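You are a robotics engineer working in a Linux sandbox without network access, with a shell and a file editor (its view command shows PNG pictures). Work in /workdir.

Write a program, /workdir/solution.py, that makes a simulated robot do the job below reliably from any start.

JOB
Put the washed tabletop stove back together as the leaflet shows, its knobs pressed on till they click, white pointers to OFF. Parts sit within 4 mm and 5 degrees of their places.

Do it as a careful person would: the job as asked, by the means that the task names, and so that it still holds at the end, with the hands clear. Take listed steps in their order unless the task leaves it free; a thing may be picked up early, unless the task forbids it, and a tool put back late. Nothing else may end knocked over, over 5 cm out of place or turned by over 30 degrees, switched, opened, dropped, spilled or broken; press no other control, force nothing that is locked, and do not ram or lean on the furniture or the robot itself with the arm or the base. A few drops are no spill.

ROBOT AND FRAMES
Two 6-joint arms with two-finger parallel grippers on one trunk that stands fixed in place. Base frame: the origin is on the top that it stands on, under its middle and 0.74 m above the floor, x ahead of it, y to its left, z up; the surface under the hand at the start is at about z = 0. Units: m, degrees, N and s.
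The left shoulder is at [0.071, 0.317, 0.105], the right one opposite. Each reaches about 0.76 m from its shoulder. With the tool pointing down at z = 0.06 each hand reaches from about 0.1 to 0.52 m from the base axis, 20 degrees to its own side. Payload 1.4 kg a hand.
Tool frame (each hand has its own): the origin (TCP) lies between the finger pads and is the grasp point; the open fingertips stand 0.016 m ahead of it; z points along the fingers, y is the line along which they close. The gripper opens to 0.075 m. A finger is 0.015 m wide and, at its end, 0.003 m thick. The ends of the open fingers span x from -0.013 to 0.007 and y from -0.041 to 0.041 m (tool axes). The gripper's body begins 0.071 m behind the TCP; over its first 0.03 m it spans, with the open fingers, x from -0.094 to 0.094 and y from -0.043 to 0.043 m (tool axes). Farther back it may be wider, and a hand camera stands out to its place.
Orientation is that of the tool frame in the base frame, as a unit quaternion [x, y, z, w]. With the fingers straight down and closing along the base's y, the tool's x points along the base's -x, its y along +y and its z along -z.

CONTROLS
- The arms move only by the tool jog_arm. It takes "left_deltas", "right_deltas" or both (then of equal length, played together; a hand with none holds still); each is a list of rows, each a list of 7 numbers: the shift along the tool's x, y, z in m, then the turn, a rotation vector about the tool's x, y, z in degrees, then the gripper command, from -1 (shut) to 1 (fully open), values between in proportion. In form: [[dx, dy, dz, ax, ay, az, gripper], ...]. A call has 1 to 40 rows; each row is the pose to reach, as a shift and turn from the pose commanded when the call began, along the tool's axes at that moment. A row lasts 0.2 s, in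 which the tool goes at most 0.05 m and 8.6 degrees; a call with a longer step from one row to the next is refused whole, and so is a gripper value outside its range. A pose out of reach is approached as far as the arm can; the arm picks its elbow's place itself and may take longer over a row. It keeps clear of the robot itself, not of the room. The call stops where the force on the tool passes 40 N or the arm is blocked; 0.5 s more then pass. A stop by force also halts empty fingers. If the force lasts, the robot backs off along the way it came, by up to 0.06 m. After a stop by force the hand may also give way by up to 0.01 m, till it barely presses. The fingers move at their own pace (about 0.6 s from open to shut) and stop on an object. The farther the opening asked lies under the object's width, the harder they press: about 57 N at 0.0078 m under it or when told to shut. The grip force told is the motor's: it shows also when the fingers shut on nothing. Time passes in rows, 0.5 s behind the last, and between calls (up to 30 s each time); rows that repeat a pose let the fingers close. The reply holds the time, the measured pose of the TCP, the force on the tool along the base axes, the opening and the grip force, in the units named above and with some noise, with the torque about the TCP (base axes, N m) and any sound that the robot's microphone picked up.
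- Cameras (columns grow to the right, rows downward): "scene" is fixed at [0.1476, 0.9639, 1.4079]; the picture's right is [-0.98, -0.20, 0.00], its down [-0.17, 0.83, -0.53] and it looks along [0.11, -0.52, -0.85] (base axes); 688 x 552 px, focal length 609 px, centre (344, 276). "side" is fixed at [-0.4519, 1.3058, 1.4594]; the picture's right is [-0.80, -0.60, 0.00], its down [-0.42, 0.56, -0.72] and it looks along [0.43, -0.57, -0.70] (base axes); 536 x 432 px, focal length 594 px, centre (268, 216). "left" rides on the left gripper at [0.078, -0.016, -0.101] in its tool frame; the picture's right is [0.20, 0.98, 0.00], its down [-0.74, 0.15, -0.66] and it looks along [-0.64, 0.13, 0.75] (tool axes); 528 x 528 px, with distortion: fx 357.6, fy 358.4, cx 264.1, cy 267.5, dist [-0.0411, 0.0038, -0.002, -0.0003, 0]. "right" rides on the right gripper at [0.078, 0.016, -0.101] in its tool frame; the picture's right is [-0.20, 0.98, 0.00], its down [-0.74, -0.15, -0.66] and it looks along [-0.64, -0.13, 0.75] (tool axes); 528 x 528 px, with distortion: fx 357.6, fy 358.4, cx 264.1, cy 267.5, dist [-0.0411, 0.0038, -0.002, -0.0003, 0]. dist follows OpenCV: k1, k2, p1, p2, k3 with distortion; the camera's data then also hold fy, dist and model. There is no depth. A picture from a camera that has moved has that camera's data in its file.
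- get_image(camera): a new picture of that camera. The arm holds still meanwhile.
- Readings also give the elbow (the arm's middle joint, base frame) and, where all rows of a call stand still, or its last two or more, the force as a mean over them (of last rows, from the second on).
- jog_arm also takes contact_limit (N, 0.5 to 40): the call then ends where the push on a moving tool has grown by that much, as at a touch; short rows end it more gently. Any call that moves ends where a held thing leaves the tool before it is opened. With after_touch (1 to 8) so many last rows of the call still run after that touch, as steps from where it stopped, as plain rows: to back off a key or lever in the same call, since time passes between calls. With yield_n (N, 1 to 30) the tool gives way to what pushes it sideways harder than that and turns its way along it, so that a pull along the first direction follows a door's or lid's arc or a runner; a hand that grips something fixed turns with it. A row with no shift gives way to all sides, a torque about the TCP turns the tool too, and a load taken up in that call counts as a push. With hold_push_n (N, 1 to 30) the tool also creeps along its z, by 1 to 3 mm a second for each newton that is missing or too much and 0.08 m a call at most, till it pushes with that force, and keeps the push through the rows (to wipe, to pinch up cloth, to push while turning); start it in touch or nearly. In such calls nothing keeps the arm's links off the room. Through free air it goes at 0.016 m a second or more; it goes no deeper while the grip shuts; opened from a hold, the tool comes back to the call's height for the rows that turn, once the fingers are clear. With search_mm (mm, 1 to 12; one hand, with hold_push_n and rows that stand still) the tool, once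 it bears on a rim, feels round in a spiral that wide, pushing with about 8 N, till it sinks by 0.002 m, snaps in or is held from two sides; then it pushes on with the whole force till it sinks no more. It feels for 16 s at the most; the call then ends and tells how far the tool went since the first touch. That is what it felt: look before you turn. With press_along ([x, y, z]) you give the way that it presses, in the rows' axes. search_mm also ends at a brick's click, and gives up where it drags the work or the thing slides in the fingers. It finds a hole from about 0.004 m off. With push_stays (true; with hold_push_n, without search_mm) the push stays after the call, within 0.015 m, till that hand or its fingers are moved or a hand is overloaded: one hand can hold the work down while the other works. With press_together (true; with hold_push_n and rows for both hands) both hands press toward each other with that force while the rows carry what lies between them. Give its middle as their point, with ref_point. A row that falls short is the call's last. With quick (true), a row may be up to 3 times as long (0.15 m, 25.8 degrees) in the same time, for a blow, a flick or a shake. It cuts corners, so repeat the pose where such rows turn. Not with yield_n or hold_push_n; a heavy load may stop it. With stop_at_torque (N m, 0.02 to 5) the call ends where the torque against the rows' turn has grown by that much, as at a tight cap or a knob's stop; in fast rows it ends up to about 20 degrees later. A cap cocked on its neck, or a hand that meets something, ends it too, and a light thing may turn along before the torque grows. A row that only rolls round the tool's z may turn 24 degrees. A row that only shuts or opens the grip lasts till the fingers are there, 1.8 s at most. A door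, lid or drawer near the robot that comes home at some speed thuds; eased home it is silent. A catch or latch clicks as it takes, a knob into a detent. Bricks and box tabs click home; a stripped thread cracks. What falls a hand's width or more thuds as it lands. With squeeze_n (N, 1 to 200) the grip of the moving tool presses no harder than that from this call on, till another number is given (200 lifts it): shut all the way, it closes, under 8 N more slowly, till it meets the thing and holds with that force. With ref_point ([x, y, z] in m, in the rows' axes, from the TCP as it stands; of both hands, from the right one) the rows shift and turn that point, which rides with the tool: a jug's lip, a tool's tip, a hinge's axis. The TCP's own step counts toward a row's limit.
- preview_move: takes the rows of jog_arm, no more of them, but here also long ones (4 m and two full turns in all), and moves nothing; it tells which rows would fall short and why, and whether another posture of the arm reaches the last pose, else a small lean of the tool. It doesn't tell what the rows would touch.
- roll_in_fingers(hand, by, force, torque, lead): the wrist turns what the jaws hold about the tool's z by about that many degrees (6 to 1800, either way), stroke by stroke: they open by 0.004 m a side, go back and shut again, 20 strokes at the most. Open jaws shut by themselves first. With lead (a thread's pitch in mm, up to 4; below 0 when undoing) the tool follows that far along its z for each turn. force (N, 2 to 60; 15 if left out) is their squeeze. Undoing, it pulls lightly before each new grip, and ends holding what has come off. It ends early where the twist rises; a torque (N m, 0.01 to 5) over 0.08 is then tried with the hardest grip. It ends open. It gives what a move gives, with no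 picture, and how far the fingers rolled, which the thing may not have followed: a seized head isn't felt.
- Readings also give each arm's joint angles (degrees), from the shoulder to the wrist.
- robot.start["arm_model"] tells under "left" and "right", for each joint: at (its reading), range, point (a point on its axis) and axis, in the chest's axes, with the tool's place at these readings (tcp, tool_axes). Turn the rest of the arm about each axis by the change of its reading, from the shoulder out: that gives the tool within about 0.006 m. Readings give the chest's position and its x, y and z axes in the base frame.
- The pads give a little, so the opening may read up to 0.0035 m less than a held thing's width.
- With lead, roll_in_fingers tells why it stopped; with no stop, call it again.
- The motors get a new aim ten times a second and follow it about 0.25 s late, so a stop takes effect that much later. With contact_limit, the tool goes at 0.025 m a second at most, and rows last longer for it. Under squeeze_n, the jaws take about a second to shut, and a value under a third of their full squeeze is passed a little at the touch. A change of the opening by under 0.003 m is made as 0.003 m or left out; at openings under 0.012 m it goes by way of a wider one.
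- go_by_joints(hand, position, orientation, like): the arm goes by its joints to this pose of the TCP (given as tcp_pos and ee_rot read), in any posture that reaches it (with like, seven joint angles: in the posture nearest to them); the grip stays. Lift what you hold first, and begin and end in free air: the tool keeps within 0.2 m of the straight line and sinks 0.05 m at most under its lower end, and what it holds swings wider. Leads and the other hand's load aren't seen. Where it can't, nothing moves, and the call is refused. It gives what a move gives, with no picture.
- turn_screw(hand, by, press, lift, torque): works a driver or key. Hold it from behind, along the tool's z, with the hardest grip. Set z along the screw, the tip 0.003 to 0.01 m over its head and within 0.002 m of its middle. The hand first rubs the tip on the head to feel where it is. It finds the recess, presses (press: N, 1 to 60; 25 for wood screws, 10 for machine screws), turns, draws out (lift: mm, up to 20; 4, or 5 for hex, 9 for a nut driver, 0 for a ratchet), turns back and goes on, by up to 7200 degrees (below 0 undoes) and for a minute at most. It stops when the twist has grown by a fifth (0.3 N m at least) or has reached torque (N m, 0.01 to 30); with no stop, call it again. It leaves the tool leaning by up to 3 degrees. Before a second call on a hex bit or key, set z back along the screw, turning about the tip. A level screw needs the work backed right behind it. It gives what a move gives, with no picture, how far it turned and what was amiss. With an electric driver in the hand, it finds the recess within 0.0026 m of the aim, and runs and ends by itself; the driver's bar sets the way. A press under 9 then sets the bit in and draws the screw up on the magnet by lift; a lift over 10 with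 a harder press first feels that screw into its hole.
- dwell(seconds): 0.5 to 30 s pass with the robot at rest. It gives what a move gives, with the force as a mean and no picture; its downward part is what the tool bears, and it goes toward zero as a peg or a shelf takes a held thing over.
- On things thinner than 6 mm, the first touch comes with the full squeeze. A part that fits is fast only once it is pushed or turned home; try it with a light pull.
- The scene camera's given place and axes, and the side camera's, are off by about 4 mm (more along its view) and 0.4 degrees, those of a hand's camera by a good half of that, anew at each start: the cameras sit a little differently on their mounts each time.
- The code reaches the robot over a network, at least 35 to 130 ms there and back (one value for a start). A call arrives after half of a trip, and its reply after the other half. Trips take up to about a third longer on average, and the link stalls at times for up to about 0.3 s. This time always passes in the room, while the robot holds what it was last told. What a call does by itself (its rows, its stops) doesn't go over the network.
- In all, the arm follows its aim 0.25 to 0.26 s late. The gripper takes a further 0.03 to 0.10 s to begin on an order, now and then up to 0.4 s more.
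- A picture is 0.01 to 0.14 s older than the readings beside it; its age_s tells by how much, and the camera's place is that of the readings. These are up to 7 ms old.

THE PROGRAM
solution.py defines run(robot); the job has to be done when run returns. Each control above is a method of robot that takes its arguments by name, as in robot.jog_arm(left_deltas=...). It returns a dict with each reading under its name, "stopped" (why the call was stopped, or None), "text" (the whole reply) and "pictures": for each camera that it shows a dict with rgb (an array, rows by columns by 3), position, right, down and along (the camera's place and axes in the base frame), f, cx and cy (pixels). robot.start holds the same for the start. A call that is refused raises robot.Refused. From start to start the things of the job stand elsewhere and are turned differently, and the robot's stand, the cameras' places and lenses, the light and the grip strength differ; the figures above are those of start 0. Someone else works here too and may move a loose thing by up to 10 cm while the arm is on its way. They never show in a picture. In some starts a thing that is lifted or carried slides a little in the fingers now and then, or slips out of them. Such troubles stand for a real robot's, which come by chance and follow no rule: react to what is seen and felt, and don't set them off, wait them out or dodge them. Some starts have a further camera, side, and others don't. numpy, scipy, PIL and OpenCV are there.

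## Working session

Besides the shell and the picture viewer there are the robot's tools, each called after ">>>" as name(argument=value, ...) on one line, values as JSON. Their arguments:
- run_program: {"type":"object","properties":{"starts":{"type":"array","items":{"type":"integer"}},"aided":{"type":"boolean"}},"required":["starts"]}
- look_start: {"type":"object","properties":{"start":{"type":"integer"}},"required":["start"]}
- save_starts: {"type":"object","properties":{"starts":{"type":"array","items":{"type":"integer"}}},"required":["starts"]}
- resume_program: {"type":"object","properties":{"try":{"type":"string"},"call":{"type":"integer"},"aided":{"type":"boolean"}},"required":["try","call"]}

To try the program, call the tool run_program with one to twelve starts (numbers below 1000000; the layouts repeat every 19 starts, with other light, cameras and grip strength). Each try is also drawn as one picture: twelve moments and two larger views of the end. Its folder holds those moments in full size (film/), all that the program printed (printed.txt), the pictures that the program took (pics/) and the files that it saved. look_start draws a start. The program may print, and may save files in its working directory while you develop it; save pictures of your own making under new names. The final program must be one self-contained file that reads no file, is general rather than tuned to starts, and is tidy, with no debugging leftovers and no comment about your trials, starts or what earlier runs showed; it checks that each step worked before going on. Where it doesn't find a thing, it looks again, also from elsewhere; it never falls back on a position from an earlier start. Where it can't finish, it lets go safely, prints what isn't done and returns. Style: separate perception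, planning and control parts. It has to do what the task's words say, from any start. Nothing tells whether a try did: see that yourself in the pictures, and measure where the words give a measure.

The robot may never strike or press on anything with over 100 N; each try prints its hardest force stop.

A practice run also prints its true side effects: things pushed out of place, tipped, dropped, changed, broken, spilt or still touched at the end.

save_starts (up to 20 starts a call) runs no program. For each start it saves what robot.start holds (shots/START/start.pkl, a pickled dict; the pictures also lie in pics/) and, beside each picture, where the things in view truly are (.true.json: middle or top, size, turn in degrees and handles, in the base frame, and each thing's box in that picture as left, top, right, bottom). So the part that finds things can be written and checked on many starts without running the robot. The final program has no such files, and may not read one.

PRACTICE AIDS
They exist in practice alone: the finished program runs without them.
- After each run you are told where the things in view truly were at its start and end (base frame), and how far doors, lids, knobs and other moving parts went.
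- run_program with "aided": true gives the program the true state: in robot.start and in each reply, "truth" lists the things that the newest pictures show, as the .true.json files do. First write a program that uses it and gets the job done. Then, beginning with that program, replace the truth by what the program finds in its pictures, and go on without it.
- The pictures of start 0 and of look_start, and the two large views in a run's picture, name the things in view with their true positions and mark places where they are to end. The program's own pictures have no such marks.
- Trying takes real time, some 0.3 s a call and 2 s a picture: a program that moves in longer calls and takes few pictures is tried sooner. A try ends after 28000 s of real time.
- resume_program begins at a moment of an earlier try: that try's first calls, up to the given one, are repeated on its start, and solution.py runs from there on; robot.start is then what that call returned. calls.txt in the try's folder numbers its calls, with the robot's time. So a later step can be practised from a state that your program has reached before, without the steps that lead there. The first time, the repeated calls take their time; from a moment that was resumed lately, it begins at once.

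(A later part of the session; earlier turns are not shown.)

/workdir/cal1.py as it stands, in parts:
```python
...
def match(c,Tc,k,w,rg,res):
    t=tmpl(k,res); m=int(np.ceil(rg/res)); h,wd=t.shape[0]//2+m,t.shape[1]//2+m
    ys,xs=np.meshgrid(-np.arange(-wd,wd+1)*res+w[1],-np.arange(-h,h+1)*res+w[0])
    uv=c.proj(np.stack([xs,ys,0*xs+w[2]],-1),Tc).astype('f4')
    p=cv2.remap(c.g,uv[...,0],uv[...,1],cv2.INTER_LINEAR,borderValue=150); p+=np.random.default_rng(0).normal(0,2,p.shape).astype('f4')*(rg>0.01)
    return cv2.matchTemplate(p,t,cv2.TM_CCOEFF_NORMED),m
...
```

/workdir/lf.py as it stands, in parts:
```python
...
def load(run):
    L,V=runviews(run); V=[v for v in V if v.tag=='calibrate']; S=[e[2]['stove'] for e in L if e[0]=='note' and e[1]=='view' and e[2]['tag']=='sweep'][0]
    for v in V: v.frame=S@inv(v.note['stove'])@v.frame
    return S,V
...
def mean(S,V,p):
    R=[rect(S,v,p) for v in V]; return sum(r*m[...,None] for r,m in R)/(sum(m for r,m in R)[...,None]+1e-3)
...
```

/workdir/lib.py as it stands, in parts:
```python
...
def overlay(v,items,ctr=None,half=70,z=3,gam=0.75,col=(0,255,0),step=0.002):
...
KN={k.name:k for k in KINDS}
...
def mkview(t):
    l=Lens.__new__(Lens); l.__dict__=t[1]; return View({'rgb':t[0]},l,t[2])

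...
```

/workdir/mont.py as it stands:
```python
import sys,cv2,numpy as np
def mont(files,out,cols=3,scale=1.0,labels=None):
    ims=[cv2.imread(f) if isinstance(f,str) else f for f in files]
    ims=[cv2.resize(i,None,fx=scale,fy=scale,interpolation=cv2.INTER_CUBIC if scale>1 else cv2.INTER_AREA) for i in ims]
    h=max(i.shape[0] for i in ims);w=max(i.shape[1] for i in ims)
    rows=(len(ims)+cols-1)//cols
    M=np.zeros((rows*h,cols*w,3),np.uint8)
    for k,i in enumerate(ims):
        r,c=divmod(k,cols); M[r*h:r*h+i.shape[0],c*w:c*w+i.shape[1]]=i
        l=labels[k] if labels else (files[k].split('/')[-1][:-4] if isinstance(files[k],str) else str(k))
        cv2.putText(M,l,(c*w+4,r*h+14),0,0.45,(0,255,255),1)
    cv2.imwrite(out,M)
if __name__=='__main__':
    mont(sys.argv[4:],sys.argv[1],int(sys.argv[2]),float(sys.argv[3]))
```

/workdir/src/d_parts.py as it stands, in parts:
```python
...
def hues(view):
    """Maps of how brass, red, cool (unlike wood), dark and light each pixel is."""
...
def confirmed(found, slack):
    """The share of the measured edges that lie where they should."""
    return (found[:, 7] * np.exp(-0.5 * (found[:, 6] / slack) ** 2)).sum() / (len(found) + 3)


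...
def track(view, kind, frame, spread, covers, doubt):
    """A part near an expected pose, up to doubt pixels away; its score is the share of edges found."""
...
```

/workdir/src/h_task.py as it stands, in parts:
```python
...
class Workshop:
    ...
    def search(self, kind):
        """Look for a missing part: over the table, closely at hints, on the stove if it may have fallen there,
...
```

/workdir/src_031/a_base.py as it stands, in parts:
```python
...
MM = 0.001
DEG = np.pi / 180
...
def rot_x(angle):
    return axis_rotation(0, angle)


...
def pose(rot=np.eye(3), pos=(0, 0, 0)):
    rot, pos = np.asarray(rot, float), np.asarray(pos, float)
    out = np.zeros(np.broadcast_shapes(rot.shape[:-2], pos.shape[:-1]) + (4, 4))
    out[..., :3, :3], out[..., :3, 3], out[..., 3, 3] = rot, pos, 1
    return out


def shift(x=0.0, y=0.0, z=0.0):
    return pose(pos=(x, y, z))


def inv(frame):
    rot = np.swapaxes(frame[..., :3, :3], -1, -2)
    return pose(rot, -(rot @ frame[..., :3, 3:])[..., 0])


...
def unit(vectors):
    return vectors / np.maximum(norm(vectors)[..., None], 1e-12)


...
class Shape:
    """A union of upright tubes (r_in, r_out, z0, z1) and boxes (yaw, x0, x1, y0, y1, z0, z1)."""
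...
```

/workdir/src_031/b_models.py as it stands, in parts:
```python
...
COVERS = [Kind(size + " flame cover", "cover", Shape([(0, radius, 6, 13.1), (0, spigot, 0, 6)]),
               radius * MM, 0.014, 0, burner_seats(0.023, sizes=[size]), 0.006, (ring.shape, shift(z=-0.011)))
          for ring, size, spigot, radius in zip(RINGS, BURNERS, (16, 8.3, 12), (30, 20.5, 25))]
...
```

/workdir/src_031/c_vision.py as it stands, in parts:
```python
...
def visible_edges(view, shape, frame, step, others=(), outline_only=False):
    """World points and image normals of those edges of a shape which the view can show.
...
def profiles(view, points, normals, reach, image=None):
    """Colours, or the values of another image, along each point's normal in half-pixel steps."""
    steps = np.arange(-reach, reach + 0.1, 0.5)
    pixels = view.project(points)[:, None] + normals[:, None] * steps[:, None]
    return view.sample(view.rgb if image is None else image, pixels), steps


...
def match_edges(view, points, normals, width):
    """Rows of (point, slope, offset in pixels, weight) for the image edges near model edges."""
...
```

View /workdir/v/a.png

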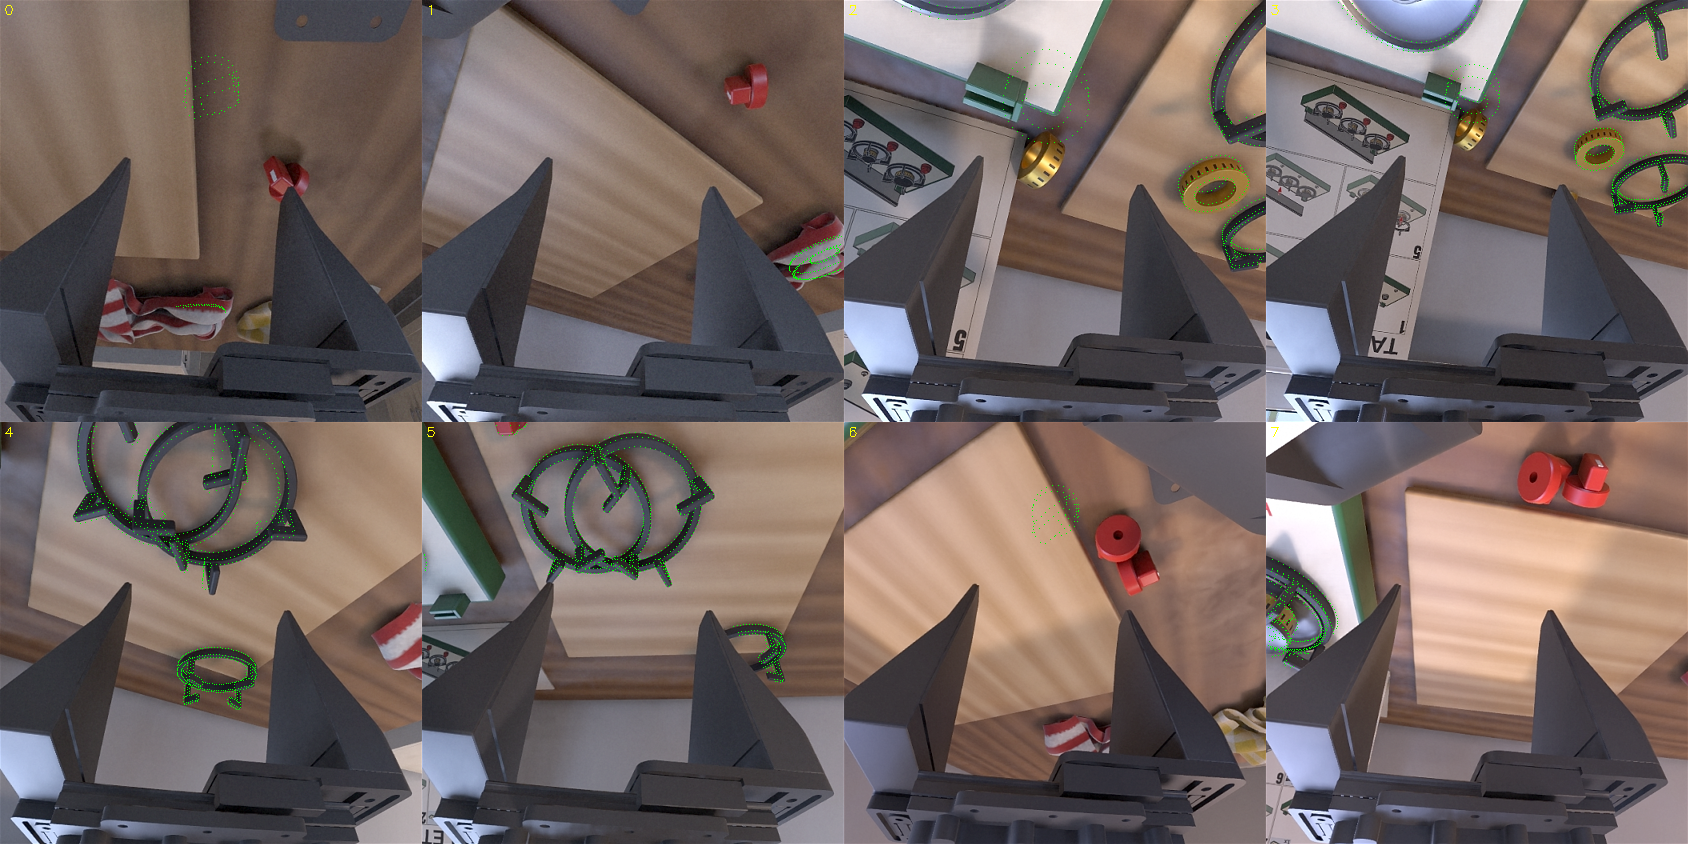

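```bash
cd /workdir; sed -n 1,256p src/f_grasps.py
```

```text
REGRIP_COST, SLANT_COST, SNUG_COST = 2.0, 2.5, 3.0
LEANS = np.array([-55, -50, -45, -40, -33, -24, -12, 0, 8, 16, 24, 30, 35, 40, 45, 52, 60, 68])
# How far, in degrees, the jaws may be askew to a part and still right it as they close.
SLANTS = {"bowl": 12, "ring": 9, "cover": 4, "support": 15, "guard": 0, "knob": 18}


def pinch(place, heading, lean, tip, band):
    """The tool's pose with its fingertips at the height tip, and its pads round place within a band of heights."""
    rot = tool_rotation(heading * DEG, lean * DEG)
    pad = np.array([[x, 0, z] for z in np.linspace(0.016, -0.02, 37) for x in np.arange(
        FINGER_FRONT, np.interp(-z, -FINGER[:, 0], FINGER[:, 1]), -MM)])
    lift = tip * MM - (pad[pad[:, 2] > 0] @ rot[2]).min()
    heights = (pad @ rot[2] + lift) / MM
    touching = pad[(band[0] <= heights) & (heights <= band[1])]
    foremost = touching[touching[:, 2] > touching[:, 2].max() - 0.0135]
    return pose(rot, np.r_[np.array(place) * MM - rot[:2] @ foremost.mean(0), lift])


def part_gaps(kind, tools, ahead):
    """How near a shut hand at these poses comes to a part, leaving out what is farther ahead along the tool."""
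    centres, radii = (np.concatenate(both) for both in zip(*(hand_spheres(side, 0.0) for side in SIDE.values())))
    counted = centres[:, 2] < ahead
    return (kind.shape.distance(apply(tools, centres[counted])) - radii[counted]).min(1)


@functools.lru_cache(None)
def grips(kind):
    """The ways to hold a part: tool poses in its frame, widths between the pads, and costs."""
    across, prong = 2 * kind.radius / MM, 51 * np.sqrt(0.5)
    holds = {  # place, heading, height of the fingertips, band of heights that is gripped, width, cost
        "bowl": [((0, y), 0, 5.5, (5.5, 14), 2, 0) for y in (-51, 51)],
        "ring": [((0, 0), 0, tip, (tip, 17), across, cost) for tip, cost in ((4.5, 0), (8, 0.7))],
        "cover": [((0, 0), 0, 4.5, (6, 13.1), across, 0)],
        "support": [((prong, prong), heading, 28, (34, 44.5), 5.2, 0) for heading in (45, 225)],
        "guard": [((0, y), 90, tip, (67, 75), 8, cost + aside)
                  for y, aside in ((-75, 6), (-60, 2.5), (-30, 1), (0, 0), (30, 1))
                  for tip, cost in ((40, 0), (49, 0.3), (58, 1))],
        "knob": [((0, 0), heading, 12, (12, 25), 10.8, 0) for heading in (0, 180)]
                + [((0, 0), heading, 12, (12, 25), 29.2, 1.5) for heading in (90, 270)]
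                + [((0, 0), heading, 3, (3, 8.9), across, 2) for heading in range(0, 360, 20)],
    }[kind.family]
    rows = [(pinch(place, heading, lean, tip, band), width * MM, cost)
            for place, heading, tip, band, width, cost in holds for lean in LEANS]
    tools, widths, costs = (np.array(column) for column in zip(*rows))
    return tools, widths, np.where(part_gaps(kind, tools, -0.06) > 0.004, costs, np.inf)


def alike(kind, frame):
    """All poses in which a part is as good as in the given one."""
    return frame @ pose(rot_z(np.linspace(0, 2 * np.pi, kind.turns or 36, False)))


def open_for(width, snug=False):
    return min(width + (0.012 if snug else 0.022), FULL_OPENING)


def hover_height(kind, snug=False):
    """How far a part is lifted before it goes sideways; a support has to clear the whole burner."""
    return {"support": 0.06, "guard": 0.044}.get(kind.family, 0.04) - 0.01 * snug


def tool_costs(space, tools, opening, hover, floor, caution=1.0, spare=0.0):
    """How awkward each tool pose is to come down to from a height; inf if it can't be done.

    spare is the room that the joints should have left for moves round that pose.
    """
    (high, room_above), (low, room) = space.model.joints(shift(z=hover) @ tools), space.model.joints(tools)
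    room = np.minimum(room, room_above)
    usable = room > 3 * DEG * caution
    costs = np.full(len(tools), np.inf)
    if usable.any():
        high, low = high[usable], low[usable]
        gap, lowest = space.distances(np.vstack([low, (low + high) / 2, high]), opening)
        gap, lowest = gap.reshape(3, -1).min(0), lowest[:len(low)]
        lean = np.arccos(np.clip(-tools[usable, 2, 2], -1, 1))
        cost = ((lean / (28 * DEG)) ** 2 + np.clip(1.5 - (room[usable] - spare) / (7 * DEG), 0, None) ** 2
                + np.clip(1.5 - low[:, 2] / (30 * DEG), 0, None) * 2 + np.clip(2 - gap / 0.006, 0, None) ** 2
                + (low[:, 4] / (45 * DEG)) ** 2 + (low[:, 5] / (150 * DEG)) ** 2)
        if space.leeway:
            cost += np.clip(2.5 - own_gap(space.model.side, low, opening) / 0.004, 0, None) ** 2
        costs[usable] = np.where((gap > 0.002 * caution) & (lowest > floor + 0.001), cost, np.inf)
    for tried in space.tried:
        apart = norm((tools - tried)[:, :3, 3]) / 0.08 + norm((tools - tried)[:, :3, :3].reshape(-1, 9)) / 0.6
        costs += np.interp(apart, [0, 0.2, 2], [3.3, 1.8, 0])
    return costs


def slanted(holds, widths, slant):
    """Grips with the hand tipped sideways about its fingertips, and raised to keep the lower one clear."""
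    closing, tips = holds[:, :3, 1], apply(holds, [[0, 0, 0.014]])[:, 0]
    turn = pose(Rotation.from_rotvec(np.cross(closing, UP) * slant).as_matrix())
    rise = np.clip((widths / 2 + 0.011) * abs(np.sin(slant)) - 0.0025, 0, None)
    return pose(pos=tips + np.outer(rise, UP)) @ turn @ pose(pos=-tips) @ holds


def grip_costs(space, kind, frame, slant=0.0, snug=False):
    """For each of a part's grips: the cost of using it at a pose, the tool's pose, and the part's in the tool.

    slant is in units of what the part tolerates. A snug hand comes from lower, and less open.
    """
    holds, widths, _ = grips(kind)
    space = dataclasses.replace(space, leeway=0.006 * snug)
    turned = alike(kind, frame)
    tools = turned[:, None] @ slanted(holds, widths, slant * SLANTS[kind.family] * DEG)
    floor = max(apply(frame, outline(kind))[:, 2].min(), frame[2, 3] - 0.002)
    costs, spare = np.empty(tools.shape[:2]), 8 * DEG * (kind is GUARD)
    for width in np.unique(widths):
        some = tools[:, widths == width]
        costs[:, widths == width] = tool_costs(space, some.reshape(-1, 4, 4), open_for(width, snug),
                                               hover_height(kind, snug), floor, spare=spare).reshape(some.shape[:2])
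    best = costs.argmin(0)
    return costs.min(0), tools[best, np.arange(len(holds))], inv(turned[best] @ holds) @ frame


def pick_options(space, kind, frame):
    """Sets of grips on a part, as costs, tool poses, holds and snugness; the riskier ones only if they may pay."""
    options, least = [], np.inf
    for slant, snug in ((0, False), (1, False), (0, True), (0.5, True), (1, True), (1.7, False), (2.4, False)):
        extra = SLANT_COST * slant ** 1.5 + SNUG_COST * snug
        if not options or (least > extra + 1 and kind is not GUARD):
            for way in {-slant, slant}:
                costs, tools, holds = grip_costs(space, kind, frame, way, snug)
                options.append((costs + grips(kind)[2] + extra, tools, holds, snug))
                least = min(least, options[-1][0].min())
    return options


def tipping_cost(degrees):
    """The price of setting a part down on one edge, from where it rocks flat."""
    return np.where(abs(degrees) <= 30, (degrees / 15) ** 2, np.inf)


def tipped(kind, place, hold):
    """Poses in which a held part may be let go at a free place, level or on one edge, and their costs."""
    closing = unit(hold[1, :3] * [1, 1, 0])
    angles = np.array([0] if kind is GUARD else [0, -10, 10, -20, 20, -30, 30])
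    vectors = np.vstack([np.outer(angles, closing), np.outer(angles[1:5], np.cross(closing, UP))])
    turns = pose(Rotation.from_rotvec(vectors * DEG).as_matrix())
    turns[:, 2, 3] = -apply(turns, outline(kind))[..., 2].min(1)
    spins = np.arange(0, 360, {KNOB: 360, GUARD: 180}.get(kind, 10)) * DEG
    poses = place @ pose(rot_z(spins))[:, None] @ turns
    return poses.reshape(-1, 4, 4), np.tile(tipping_cost(norm(vectors)), len(poses))


@dataclasses.dataclass
class Transfer:
    """One arm takes a part with a grip and sets it down: on a seat, or where it can be gripped anew."""
    cost: float
    arm: str
    tool: np.ndarray
    hold: np.ndarray        # the part's pose in the tool frame once the pads have lined it up
    width: float
    snug: bool
    target: np.ndarray
    guided: bool            # whether the part goes over a guide there
    final: bool


def plan_transfer(spaces, thing, seat, stops, arms=tuple(SIDE)):
    """The first leg of the easiest way to bring a part to a seat, with one stop if that helps.

    Each stop is a pose, and whether the part has to go over a guide there.
    """
    kind = thing.kind
    _, widths, own = grips(kind)
    picks = [(name, *option) for name in arms for option in pick_options(spaces[name], kind, thing.frame)]
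    cocking = (kind is KNOB) * np.resize(LEANS / 10, len(widths)) ** 2     # a leaning hand turns as it presses
    finals = {name: 1.5 * grip_costs(space, kind, seat)[0] + cocking for name, space in spaces.items()}

    def leg(places, extra, target, guided, final):
        for name, costs, tools, holds, snug in picks:
            costs = costs + places[name]
            k = costs.argmin()
            yield Transfer(costs[k] + extra, name, tools[k], holds[k], widths[k], snug, target, guided, final)

    best = min(leg(finals, 0, seat, True, True), key=lambda plan: plan.cost)
    least = min(pick[1].min() for pick in picks) + min(costs.min() for costs in finals.values())
    for stop, guided in stops if best.cost > least + REGRIP_COST else ():
        there = {name: grip_costs(space, kind, stop)[0] for name, space in spaces.items()}
        onward = REGRIP_COST + min((there[name] + own + finals[name]).min() for name in spaces)
        if not guided:
            there = {name: (costs.reshape(-1, 1, len(LEANS)) + tipping_cost(LEANS[:, None] - LEANS)).min(2).ravel()
                     for name, costs in there.items()}
        best = min(best, *leg({name: 0.6 * costs for name, costs in there.items()}, onward, stop, guided, False),
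                   key=lambda plan: plan.cost)
    return best if np.isfinite(best.cost) else None


NUDGE = 0.055


@functools.lru_cache(None)
def pokes(kind):
    """Poses from which the shut fingers push a part along x: from behind it, or from within if it is hollow."""
    heading, lean, roll = (grid.ravel() * DEG for grid in np.meshgrid(
        np.arange(0, 360, 30), np.arange(-30, 51, 10), [-20, 0, 20]))
    rot, bore = tool_rotation(heading, lean) @ rot_x(roll), kind.shape.tubes[:, 0].max()
    tools = np.vstack([pose(rot, [x, 0, min(kind.height - 0.003, 0.013)] - 0.012 * rot[..., 2])
                       for x in [-kind.radius - 0.012] + [bore - 0.012] * int(bore > 0)])
    return tools[part_gaps(kind, tools, 0.02) > 0.002]


def plan_nudge(space, thing, limit):
    """A push that takes a part to where it is easy to grip, as the tool's pose and its way.

    None if there is none that costs less than the limit.
    """
    kind, hover, floor = thing.kind, hover_height(thing.kind), thing.frame[2, 3]
    best = limit, None
    for turn in rot_z(np.arange(0, 360, 15) * DEG):
        way, tools = NUDGE * turn[:, 0], pose(turn, np.r_[thing.middle[:2], floor]) @ pokes(kind)
        frames = pose(pos=np.outer([0.2, 0.4, 0.6, 0.8], way)) @ thing.frame
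        if space.gaps(apply(frames, outline(kind)), 0).min() < 0.002:
            continue
        afterwards = min((grip_costs(space, kind, frames[-1], slant)[0] + grips(kind)[2]).min()
                         + SLANT_COST * abs(slant) for slant in (-1, 0, 1))
        if afterwards < best[0]:
            costs = (afterwards + 2 * tool_costs(space, tools, 0, hover, floor)
                     + tool_costs(space, shift(*way) @ tools, 0, hover, floor))
            best = min(best, (costs.min(), (tools[costs.argmin()], way)), key=lambda option: option[0])
    return best[1]


def board_spots(things):
    """Places that are known to be on a board: where parts lie flat on it, and halfway between those."""
    flat = [thing.frame[:3, 3] for thing in things if thing.kind is not GUARD
            and tilt_of(thing.frame) < 3 * DEG and abs(thing.frame[2, 3] - BOARD_HEIGHT) < 0.005]
    return [(a + b) / 2 for k, a in enumerate(flat) for b in flat[k:] if norm(a - b) < 0.4]


def free_spots(spots, kind, things):
    """For each arm, the two handiest of the spots where a part would lie clear of the things."""
    def is_free(spot):
        return all(thing.kind.shape.distance(apply(inv(thing.frame), [spot + 0.005 * UP]))[0]
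                   > kind.radius + (0.035 if thing.kind is GUARD else 0.012)
                   and (thing.kind is GUARD or norm(spot - thing.middle) > thing.kind.radius) for thing in things)

    free = list(filter(is_free, spots))
    return [shift(*spot) for side in SIDE.values()
            for spot in sorted(free, key=lambda spot: abs(norm((spot - arm_base(side))[:2]) - 0.36))[:2]]


def descent(start, gate, end):
    """Heights for the rows of a straight way down, and the number of the row at the gate."""
    gate = min(gate, start - 0.012)
    above = np.linspace(start, gate, 8)
    return np.r_[above, np.linspace(gate, end, int((gate - end) / 0.003) + 2)[1:]], len(above) - 1


# Marks give the guard's pose over its seat, in mm: each end across its slot, the shift towards the first end,
# and each end's height.
MARKS_SPAN = np.array([[3.3, 3.3, -6, 40, 46], [3.3, 3.3, 4, 0, 0]])
```

```bash
cd /workdir; export OMP_NUM_THREADS=1; cat > t.py <<'E'
import glob,re,collections
C=collections.Counter(); N=collections.Counter(); runs=0
for f in sorted(glob.glob('runs/0[123]*/dev.txt')):
    runs+=1; cur=None; since=[]
    for l in open(f):
        m=re.match(r'\s*\d+\s+> (.*?) (\d) (\w+) (\w+) cost',l)
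        if m: cur=m[1].split()[-1]; N[cur]+=1; since=[]; continue
        if 'Setback' in l and ('left the tool' in l or 'has slipped' in l): C[cur]+=1; print(f[5:-8],l.split()[0],cur,'holds seen',since.count('hold'),re.search(r'row \d+|slipped',l)[0])
        if len(l.split())>1: since.append(l.split()[1])
print(runs,C,N)
E
python3 t.py; sed -n 60,182p src/e_motion.py
```

```text
016_start58 84 bowl holds seen 1 row 7
016_start70 140 bowl holds seen 1 row 9
017_start71 87 guard holds seen 0 row 9
019_start70 89 guard holds seen 0 row 9
020_start136 645 guard holds seen 0 row 9
025_start205 114 ring holds seen 1 row 7
026_start305 315 cover holds seen 1 row 8
026_start309 315 cover holds seen 0 row 9
026_start312 185 bowl holds seen 2 row 17
026_start314 319 cover holds seen 1 row 6
029_start389 445 support holds seen 0 row 8
029_start404 110 bowl holds seen 0 row 9
030_start503 253 ring holds seen 0 row 8
030_start507 364 cover holds seen 1 row 6
030_start507 538 support holds seen 1 row 7
031_start517 170 ring holds seen 1 row 5
031_start517 327 cover holds seen 0 row 7
031_start517 348 cover holds seen 0 row 7
031_start518 110 bowl holds seen 0 row 6
031_start518 397 support holds seen 1 row 7
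031_start520 364 cover holds seen 0 row 6
032_start526 176 bowl holds seen 1 row 6
032_start528 138 bowl holds seen 0 row 9
141 Counter({'bowl': 7, 'cover': 7, 'guard': 3, 'ring': 3, 'support': 3}) Counter({'bowl': 363, 'ring': 340, 'knob': 321, 'cover': 289, 'support': 261, 'guard': 130})
        """Distance of each sphere from the nearest body, up to far."""
        gaps = np.full(points.shape[:-1], far) + radii
        low, high = points.min((0, 1)) - 0.09, points.max((0, 1)) + 0.09
        for shape, frame in self.bodies:
            if norm(frame[:3, 3] - np.clip(frame[:3, 3], low, high)) < shape.reach:
                near = ((points - frame[:3, 3]) ** 2).sum(-1) < (shape.reach + far + radii) ** 2
                gaps[near] = np.minimum(gaps[near], shape.distance(apply(inv(frame), points[near])))
        return gaps - radii

    def distances(self, q, opening, load=None):
        """For each posture, how near arm, hand and load (points in the tool frame) come to
        any body, and the height of their lowest point."""
        q = np.atleast_2d(q)
        points, radii = hand_spheres(self.model.side, round(opening, 3))
        if load is not None:
            points, radii = np.vstack([points, load]), np.r_[radii, np.zeros(len(load))]
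        points = apply(self.model.tool(q), points)
        own = own_gap(self.model.side, q, opening) + self.leeway
        if load is not None:
            joints = apply(self.model.base, chain(self.model.side, q)[1])
            own = np.minimum.reduce([own] + [
                segment_distance(points[:, -len(load):], joints[:, k], joints[:, k + 1]).min(1) - 0.04 for k in (1, 2)])
        links, link_radii = link_spheres(self.model.side, q)
        coarse = np.concatenate([points[:, ::12], links], 1)
        apart = norm(coarse[:, :, None] - self.other_arm).min((1, 2)) - 0.1
        points, radii = np.concatenate([points, links], 1), np.r_[radii, link_radii]
        return np.minimum.reduce([self.gaps(points, radii).min(1), apart, own]), (points[..., 2] - radii).min(1)

    def clearance(self, q, opening, load=None):
        gap, lowest = self.distances(q, opening, load)
        return np.minimum(gap, lowest - self.floor)

    def route(self, start, goal, opening, load=None):
        """Postures from start to goal that keep as clear of everything as can be, or None."""
        ramp = 0.25 * np.linspace(0, 1, 33)
        ends = self.distances([start, goal], opening, load)
        wanted = [np.minimum(most, np.minimum(first + ramp, last + ramp[::-1]))
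                  for most, (first, last) in zip((0.025, self.floor + 0.025), ends)]
        best = np.inf, None
        for path in detours(start, goal):
            if (joint_room(path).min() < min(0, joint_room(path[[0, -1]]).min()) - DEG
                    or path[:, 2].min() < min(start[2], goal[2], 55 * DEG) - DEG):
                continue
            gap, lowest = self.distances(path, opening, load)
            short = (max((wanted[0] - gap).max(), 0.5 * (wanted[1] - lowest).max())
                     + 10 * max((np.minimum(wanted[0], 0) - gap).max(), 0))
            detour = (abs(np.diff(path, axis=0)).sum(0) - abs(goal - start)).max()
            best = min(best, (short + 0.005 * detour, path), key=lambda option: option[0])
            if short < 0.003:
                break
        return best[1]


def detours(start, goal):
    """Paths between two postures: straight in the joints, then arched, then bent more and more at random."""
    even = np.linspace(0, 1, 33)[:, None]
    share = even - 0.7 * np.sin(2 * np.pi * even) / (2 * np.pi)
    plateau = np.sin(np.pi / 2 * np.clip(np.minimum(share, 1 - share) / 0.3, 0, 1))

    def bent(arch, dwell, bulge=0.0):
        across = np.clip((share - dwell) / (1 - 2 * dwell), 0, 1)
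        path = start + (goal - start) * across + bulge * np.sin(np.pi * across)
        rise = arch * DEG * plateau[:, 0]
        path[:, 1] -= rise
        path[:, 3] += np.clip(JOINT_HIGH[3] - 2 * DEG - path[:, 3], -90, rise)
        return path

    for arch, dwell in ((0, 0), (3, 0), (6, 0), (6, 0.2), (12, 0), (12, 0.2), (20, 0), (20, 0.25), (32, 0.25)):
        yield bent(arch, dwell)
    dice = np.random.default_rng(0)
    for size in np.linspace(0.3, 1.3, 160):
        turret, fold, swivel, roll = dice.normal(0, [15, 20, 10, 25]) * DEG * size
        yield bent(dice.uniform(0, 30) * size, dice.uniform(0.05, 0.3),
                   np.array([turret, -fold, fold, 0, swivel, roll]))


def parking(space):
    """A folded posture, turned as far away from the other arm as there is room for."""
    q = np.array([[heading * space.model.side, -8, 94, 78, 0, 0] for heading in range(75, 0, -10)]) * DEG
    return q[np.argmax(np.minimum(space.clearance(q, FULL_OPENING), 0.04))]


def viewpoints(model, target, distances):
    """Postures from which the hand's camera has the target in the free part of its picture."""
    heading = np.arctan2(*(target - arm_base(model.side))[1::-1])
    yaw, lean, distance = (grid.ravel() for grid in np.meshgrid(
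        heading + np.arange(-90, 91, 18) * DEG, np.arange(-30, 51, 8) * DEG, distances))
    rot = tool_rotation(yaw, lean)
    ray = rot @ model.mount[:3, :3] @ unit(np.array([0, -0.42, 1]))
    q, room = model.joints(pose(rot, target - ray * distance[:, None] - rot @ model.mount[:3, 3]))
    return q[room > 4 * DEG]


def overviews(model):
    """Postures that hold the camera high over the arm's whole working area."""
    heading, reach, height, lean, turn = (grid.ravel() for grid in np.meshgrid(
        np.arange(-100, 101, 12.5) * DEG, [0.16, 0.24, 0.32, 0.4, 0.48], [0.13, 0.19, 0.25],
        np.arange(-20, 41, 10) * DEG, np.array([-70, 0, 70]) * DEG))
    place = np.c_[reach * np.cos(heading), reach * np.sin(heading), height] + arm_base(model.side) * [1, 1, 0]
    q, room = model.joints(pose(tool_rotation(heading + turn, lean), place))
    return q[room > 4 * DEG]


def coverage(model, lens, q, points, margin, farthest, screens=()):
    """For each posture, which points its picture would show well enough, past the bodies that screen them."""
    camera = model.tool(q) @ model.mount
    rays = points - camera[:, None, :3, 3]
    steep = -unit(rays)[..., 2] > np.cos(60 * DEG)
    shown = lens.shows(apply(inv(camera), points), margin) & steep & (norm(rays) < farthest)
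    for eye, row in zip(camera[:, :3, 3], shown) if screens else ():
        row[row] = unhidden(eye, points[row], screens)
    return shown


def first_clear(space, q, costs, opening, least=0.02):
    """The cheapest of the postures that keeps its distance from everything, or None."""
    order = np.argsort(costs)[:np.isfinite(costs).sum()]
    for k in range(0, len(order), 20):
        batch = order[k:k + 20]
        clear = space.clearance(q[batch], opening) > least
        if clear.any():
            return q[batch[clear.argmax()]]
    return None
```

```bash
cd /workdir; export OMP_NUM_THREADS=1; sed -n 116,175p src/c_vision.py; sed -n 108,127p src/b_models.py; cat > t.py <<'E'
from lib import *
D=pickle.load(open('ud.pkl','rb'))
def flipped(kind,frame):
    w=shift(z=kind.shape.tubes[0,2:].mean()); return frame@w@pose(rot_x(np.pi))@inv(w)
R={0:[],1:[]}
for run,n,k,f,up,vt in D:
    kind=KN[k]
    if kind not in COVERS: continue
    v=mkview(vt); sp=[0.003]*3+[0.1]*3
    a=track(v,kind,f,sp,[],5); b=track(v,kind,flipped(kind,a.frame),sp,[],3)
    S=Shape([kind.shape.tubes[1]/MM])
    s=confirmed(match_edges(v,*visible_edges(v,S,b.frame,0.0015,[(kind.shape,b.frame)]),1.1),1.1)
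    R[int(up)].append((a.score,b.score,b.score-a.score,s,np.arccos(unit(v.eye-a.middle)[2])/DEG,a.range))
for u in (0,1):
    A=np.array(R[u]); print(u,len(A)); print(A[np.argsort(-A[:,2])][:10])
print(np.sort(np.array(R[0])[:,3])[-10:])
E
time python3 t.py
```

```text
def profiles(view, points, normals, reach, image=None):
    """Colours, or the values of another image, along each point's normal in half-pixel steps."""
    steps = np.arange(-reach, reach + 0.1, 0.5)
    pixels = view.project(points)[:, None] + normals[:, None] * steps[:, None]
    return view.sample(view.rgb if image is None else image, pixels), steps


def best_peak(response, steps, width):
    """Offset and height of each row's best local maximum, favouring those near the middle."""
    inner = response[:, 1:-1]
    peaks = inner * (inner >= response[:, 2:]) * (inner > response[:, :-2])
    index = (np.sqrt(np.maximum(peaks, 0)) * np.exp(-0.25 * (steps[1:-1] / width) ** 2)).argmax(1)
    rows = np.arange(len(index))
    a, b, c = (response[rows, index + k] for k in range(3))
    return steps[index + 1] + 0.25 * np.clip((a - c) / (a - 2 * b + c - 1e-6), -1, 1), peaks[rows, index]


def match_edges(view, points, normals, width):
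    """Rows of (point, slope, offset in pixels, weight) for the image edges near model edges."""
    if not len(points):
        return np.zeros((0, 8))
    colours, steps = profiles(view, points, normals, np.ceil(2 * width) + 2)
    change = colours[:, 2:] - colours[:, :-2]
    grey = change.mean(2)
    response = np.sqrt(grey ** 2 + 4 * change.var(2))
    offsets, heights = best_peak(response, steps[1:-1], width)
    return np.c_[points, view.slopes(points, normals), offsets, np.clip((heights - 2) / 6, 0, 1)]


def adjust(measure, expected, pivot, spread, widths, start=None):
    """Fit a pose to what measure(pose, width) finds, by robust Gauss-Newton steps.

    The pose may differ from the expected one by a shift and turn of the given spread in the
    pivot's frame. Returns the pose and the information that the measurements hold on those six.
    """
    prior = np.diag(1 / np.asarray(spread) ** 2)
    twist = np.zeros(6) if start is None else to_vector(inv(pivot) @ start @ inv(expected) @ pivot)
    for width in widths:
        moved = pivot @ from_vector(twist)
        found = measure(moved @ inv(pivot) @ expected, width)
        slopes, offsets = found[:, 3:6], found[:, 6]
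        rows = np.c_[slopes @ pivot[:3, :3], np.cross(found[:, :3] - moved[:3, 3], slopes) @ pivot[:3, :3]]
        step, scale = np.zeros(6), 1.5 * width
        for _ in range(5):
            weights = found[:, 7] / (1 + ((offsets - rows @ step) / scale) ** 2) / (1.5 * width) ** 2
            information = rows.T @ (rows * weights[:, None])
            step = np.linalg.solve(information + prior, rows.T @ (weights * offsets) - prior @ twist)
            scale = max(0.5 * width, 0.6 * scale)
        twist = twist + step
    return pivot @ from_vector(twist) @ inv(pivot) @ expected, information


# ----------------------------------------------------------------------
# The stove
# ----------------------------------------------------------------------
@functools.lru_cache(None)
def word_template(word, cell):
    fine = cell / MM / 8
        self.base = foot @ from_vector(np.r_[errors[:5], 0]) @ inv(foot)
        self.mount = mount @ from_vector(errors[17:])

    def bend(self, q):
        return self.errors[5:11] + self.errors[11:17] * gravity_torque(self.side, q)

    def tool(self, q):
        return self.base @ forward(self.side, q + self.bend(q))

    def joints(self, tool):
        """Readings for tool poses, and how far each is from a limit or from full stretch."""
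        q = inverse(self.side, inv(self.base) @ tool)
        q = q - self.bend(q - self.errors[5:11])
        slack = FULL_STRETCH - np.hypot(*wrist_place(self.side, tool)[3:])
        return q, np.minimum(joint_room(q), slack / (2 * MM) * DEG)

    def camera(self, q, read_camera):
        mount = inv(forward(self.side, q)) @ read_camera
        return self.tool(q) @ mount @ inv(self.nominal_mount) @ self.mount

0 176
[[ 0.67  0.59 -0.08  0.39 44.59  0.17]
 [ 0.76  0.67 -0.09  0.42 60.71  0.33]
 [ 0.72  0.62 -0.1   0.36 45.03  0.17]
 [ 0.71  0.59 -0.11  0.31 41.9   0.22]
 [ 0.71  0.58 -0.13  0.33 43.77  0.26]
 [ 0.7   0.57 -0.13  0.27 34.74  0.18]
 [ 0.75  0.63 -0.13  0.31 51.61  0.23]
 [ 0.72  0.59 -0.13  0.25 37.99  0.21]
 [ 0.81  0.68 -0.14  0.38 41.92  0.22]
 [ 0.72  0.59 -0.14  0.25 39.38  0.17]]
1 8
[[ 0.92  0.87 -0.05  0.69 52.11  0.23]
 [ 0.8   0.75 -0.05  0.59 17.99  0.19]
 [ 0.89  0.83 -0.05  0.69 60.54  0.3 ]
 [ 0.83  0.77 -0.06  0.62 28.25  0.24]
 [ 0.89  0.77 -0.12  0.47 18.71  0.19]
 [ 0.91  0.78 -0.13  0.48 45.71  0.22]
 [ 0.93  0.8  -0.13  0.48 36.96  0.19]
 [ 0.87  0.73 -0.14  0.38 51.6   0.26]]
[0.33 0.35 0.36 0.36 0.38 0.38 0.39 0.39 0.41 0.42]
real	0m13.682s
user	0m11.482s
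sys	0m1.128s
```

```bash
cd /workdir; export OMP_NUM_THREADS=1; cat > t.py <<'E'
from lib import *
D=pickle.load(open('ud.pkl','rb'))
def flipped(kind,frame):
    w=shift(z=kind.shape.tubes[0,2:].mean()); return frame@w@pose(rot_x(np.pi))@inv(w)
R={0:[],1:[]}; I={0:[],1:[]}
for run,n,k,f,up,vt in D:
    kind=KN[k]
    if kind not in COVERS: continue
    v=mkview(vt); sp=[0.003]*3+[0.1]*3
    a=track(v,kind,f,sp,[],5); b=flipped(kind,a.frame)
    S=Shape([kind.shape.tubes[1]/MM])
    P,N=visible_edges(v,S,b,0.0015,[(kind.shape,b)])
    c,st=profiles(v,P,N,2.5,hues(v)['dark']); g=abs(c[:,4:]-c[:,:-4]).max(1)
    R[int(up)].append((g.mean(),np.percentile(g,75),np.median(g),np.arccos(unit(v.eye-a.middle)[2])/DEG,a.range)); I[int(up)].append(overlay(v,[],a.middle,half=45,z=2.2))
ims=[]
for u in (1,0):
    A=np.array(R[u]); o=np.argsort(-A[:,0])[:8]; print(u,len(A)); print(A[o]*[10,10,10,1,1]); ims+=[I[u][k] for k in o]
mont(ims,'v/a.png',8)
E
time python3 t.py
```

```text
1 8
[[ 7.55 10.74  8.89 28.25  0.24]
 [ 5.02  7.35  5.95 52.11  0.23]
 [ 4.28  5.64  4.69 60.54  0.3 ]
 [ 4.09  5.94  5.44 45.71  0.22]
 [ 3.84  5.25  4.73 36.96  0.19]
 [ 3.16  4.94  2.87 17.99  0.19]
 [ 1.89  2.72  2.02 51.6   0.26]
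 [ 1.53  1.86  1.37 18.71  0.19]]
0 176
[[ 1.03  0.83  0.44 59.77  0.32]
 [ 0.87  0.97  0.32 57.48  0.17]
 [ 0.79  0.84  0.56 58.64  0.31]
 [ 0.78  0.9   0.64 60.71  0.33]
 [ 0.75  0.9   0.57 45.03  0.17]
 [ 0.74  0.45  0.26 56.61  0.26]
 [ 0.72  1.03  0.39 60.59  0.29]
 [ 0.71  0.74  0.61 43.77  0.26]]
real	0m7.222s
user	0m6.936s
sys	0m0.272s
```

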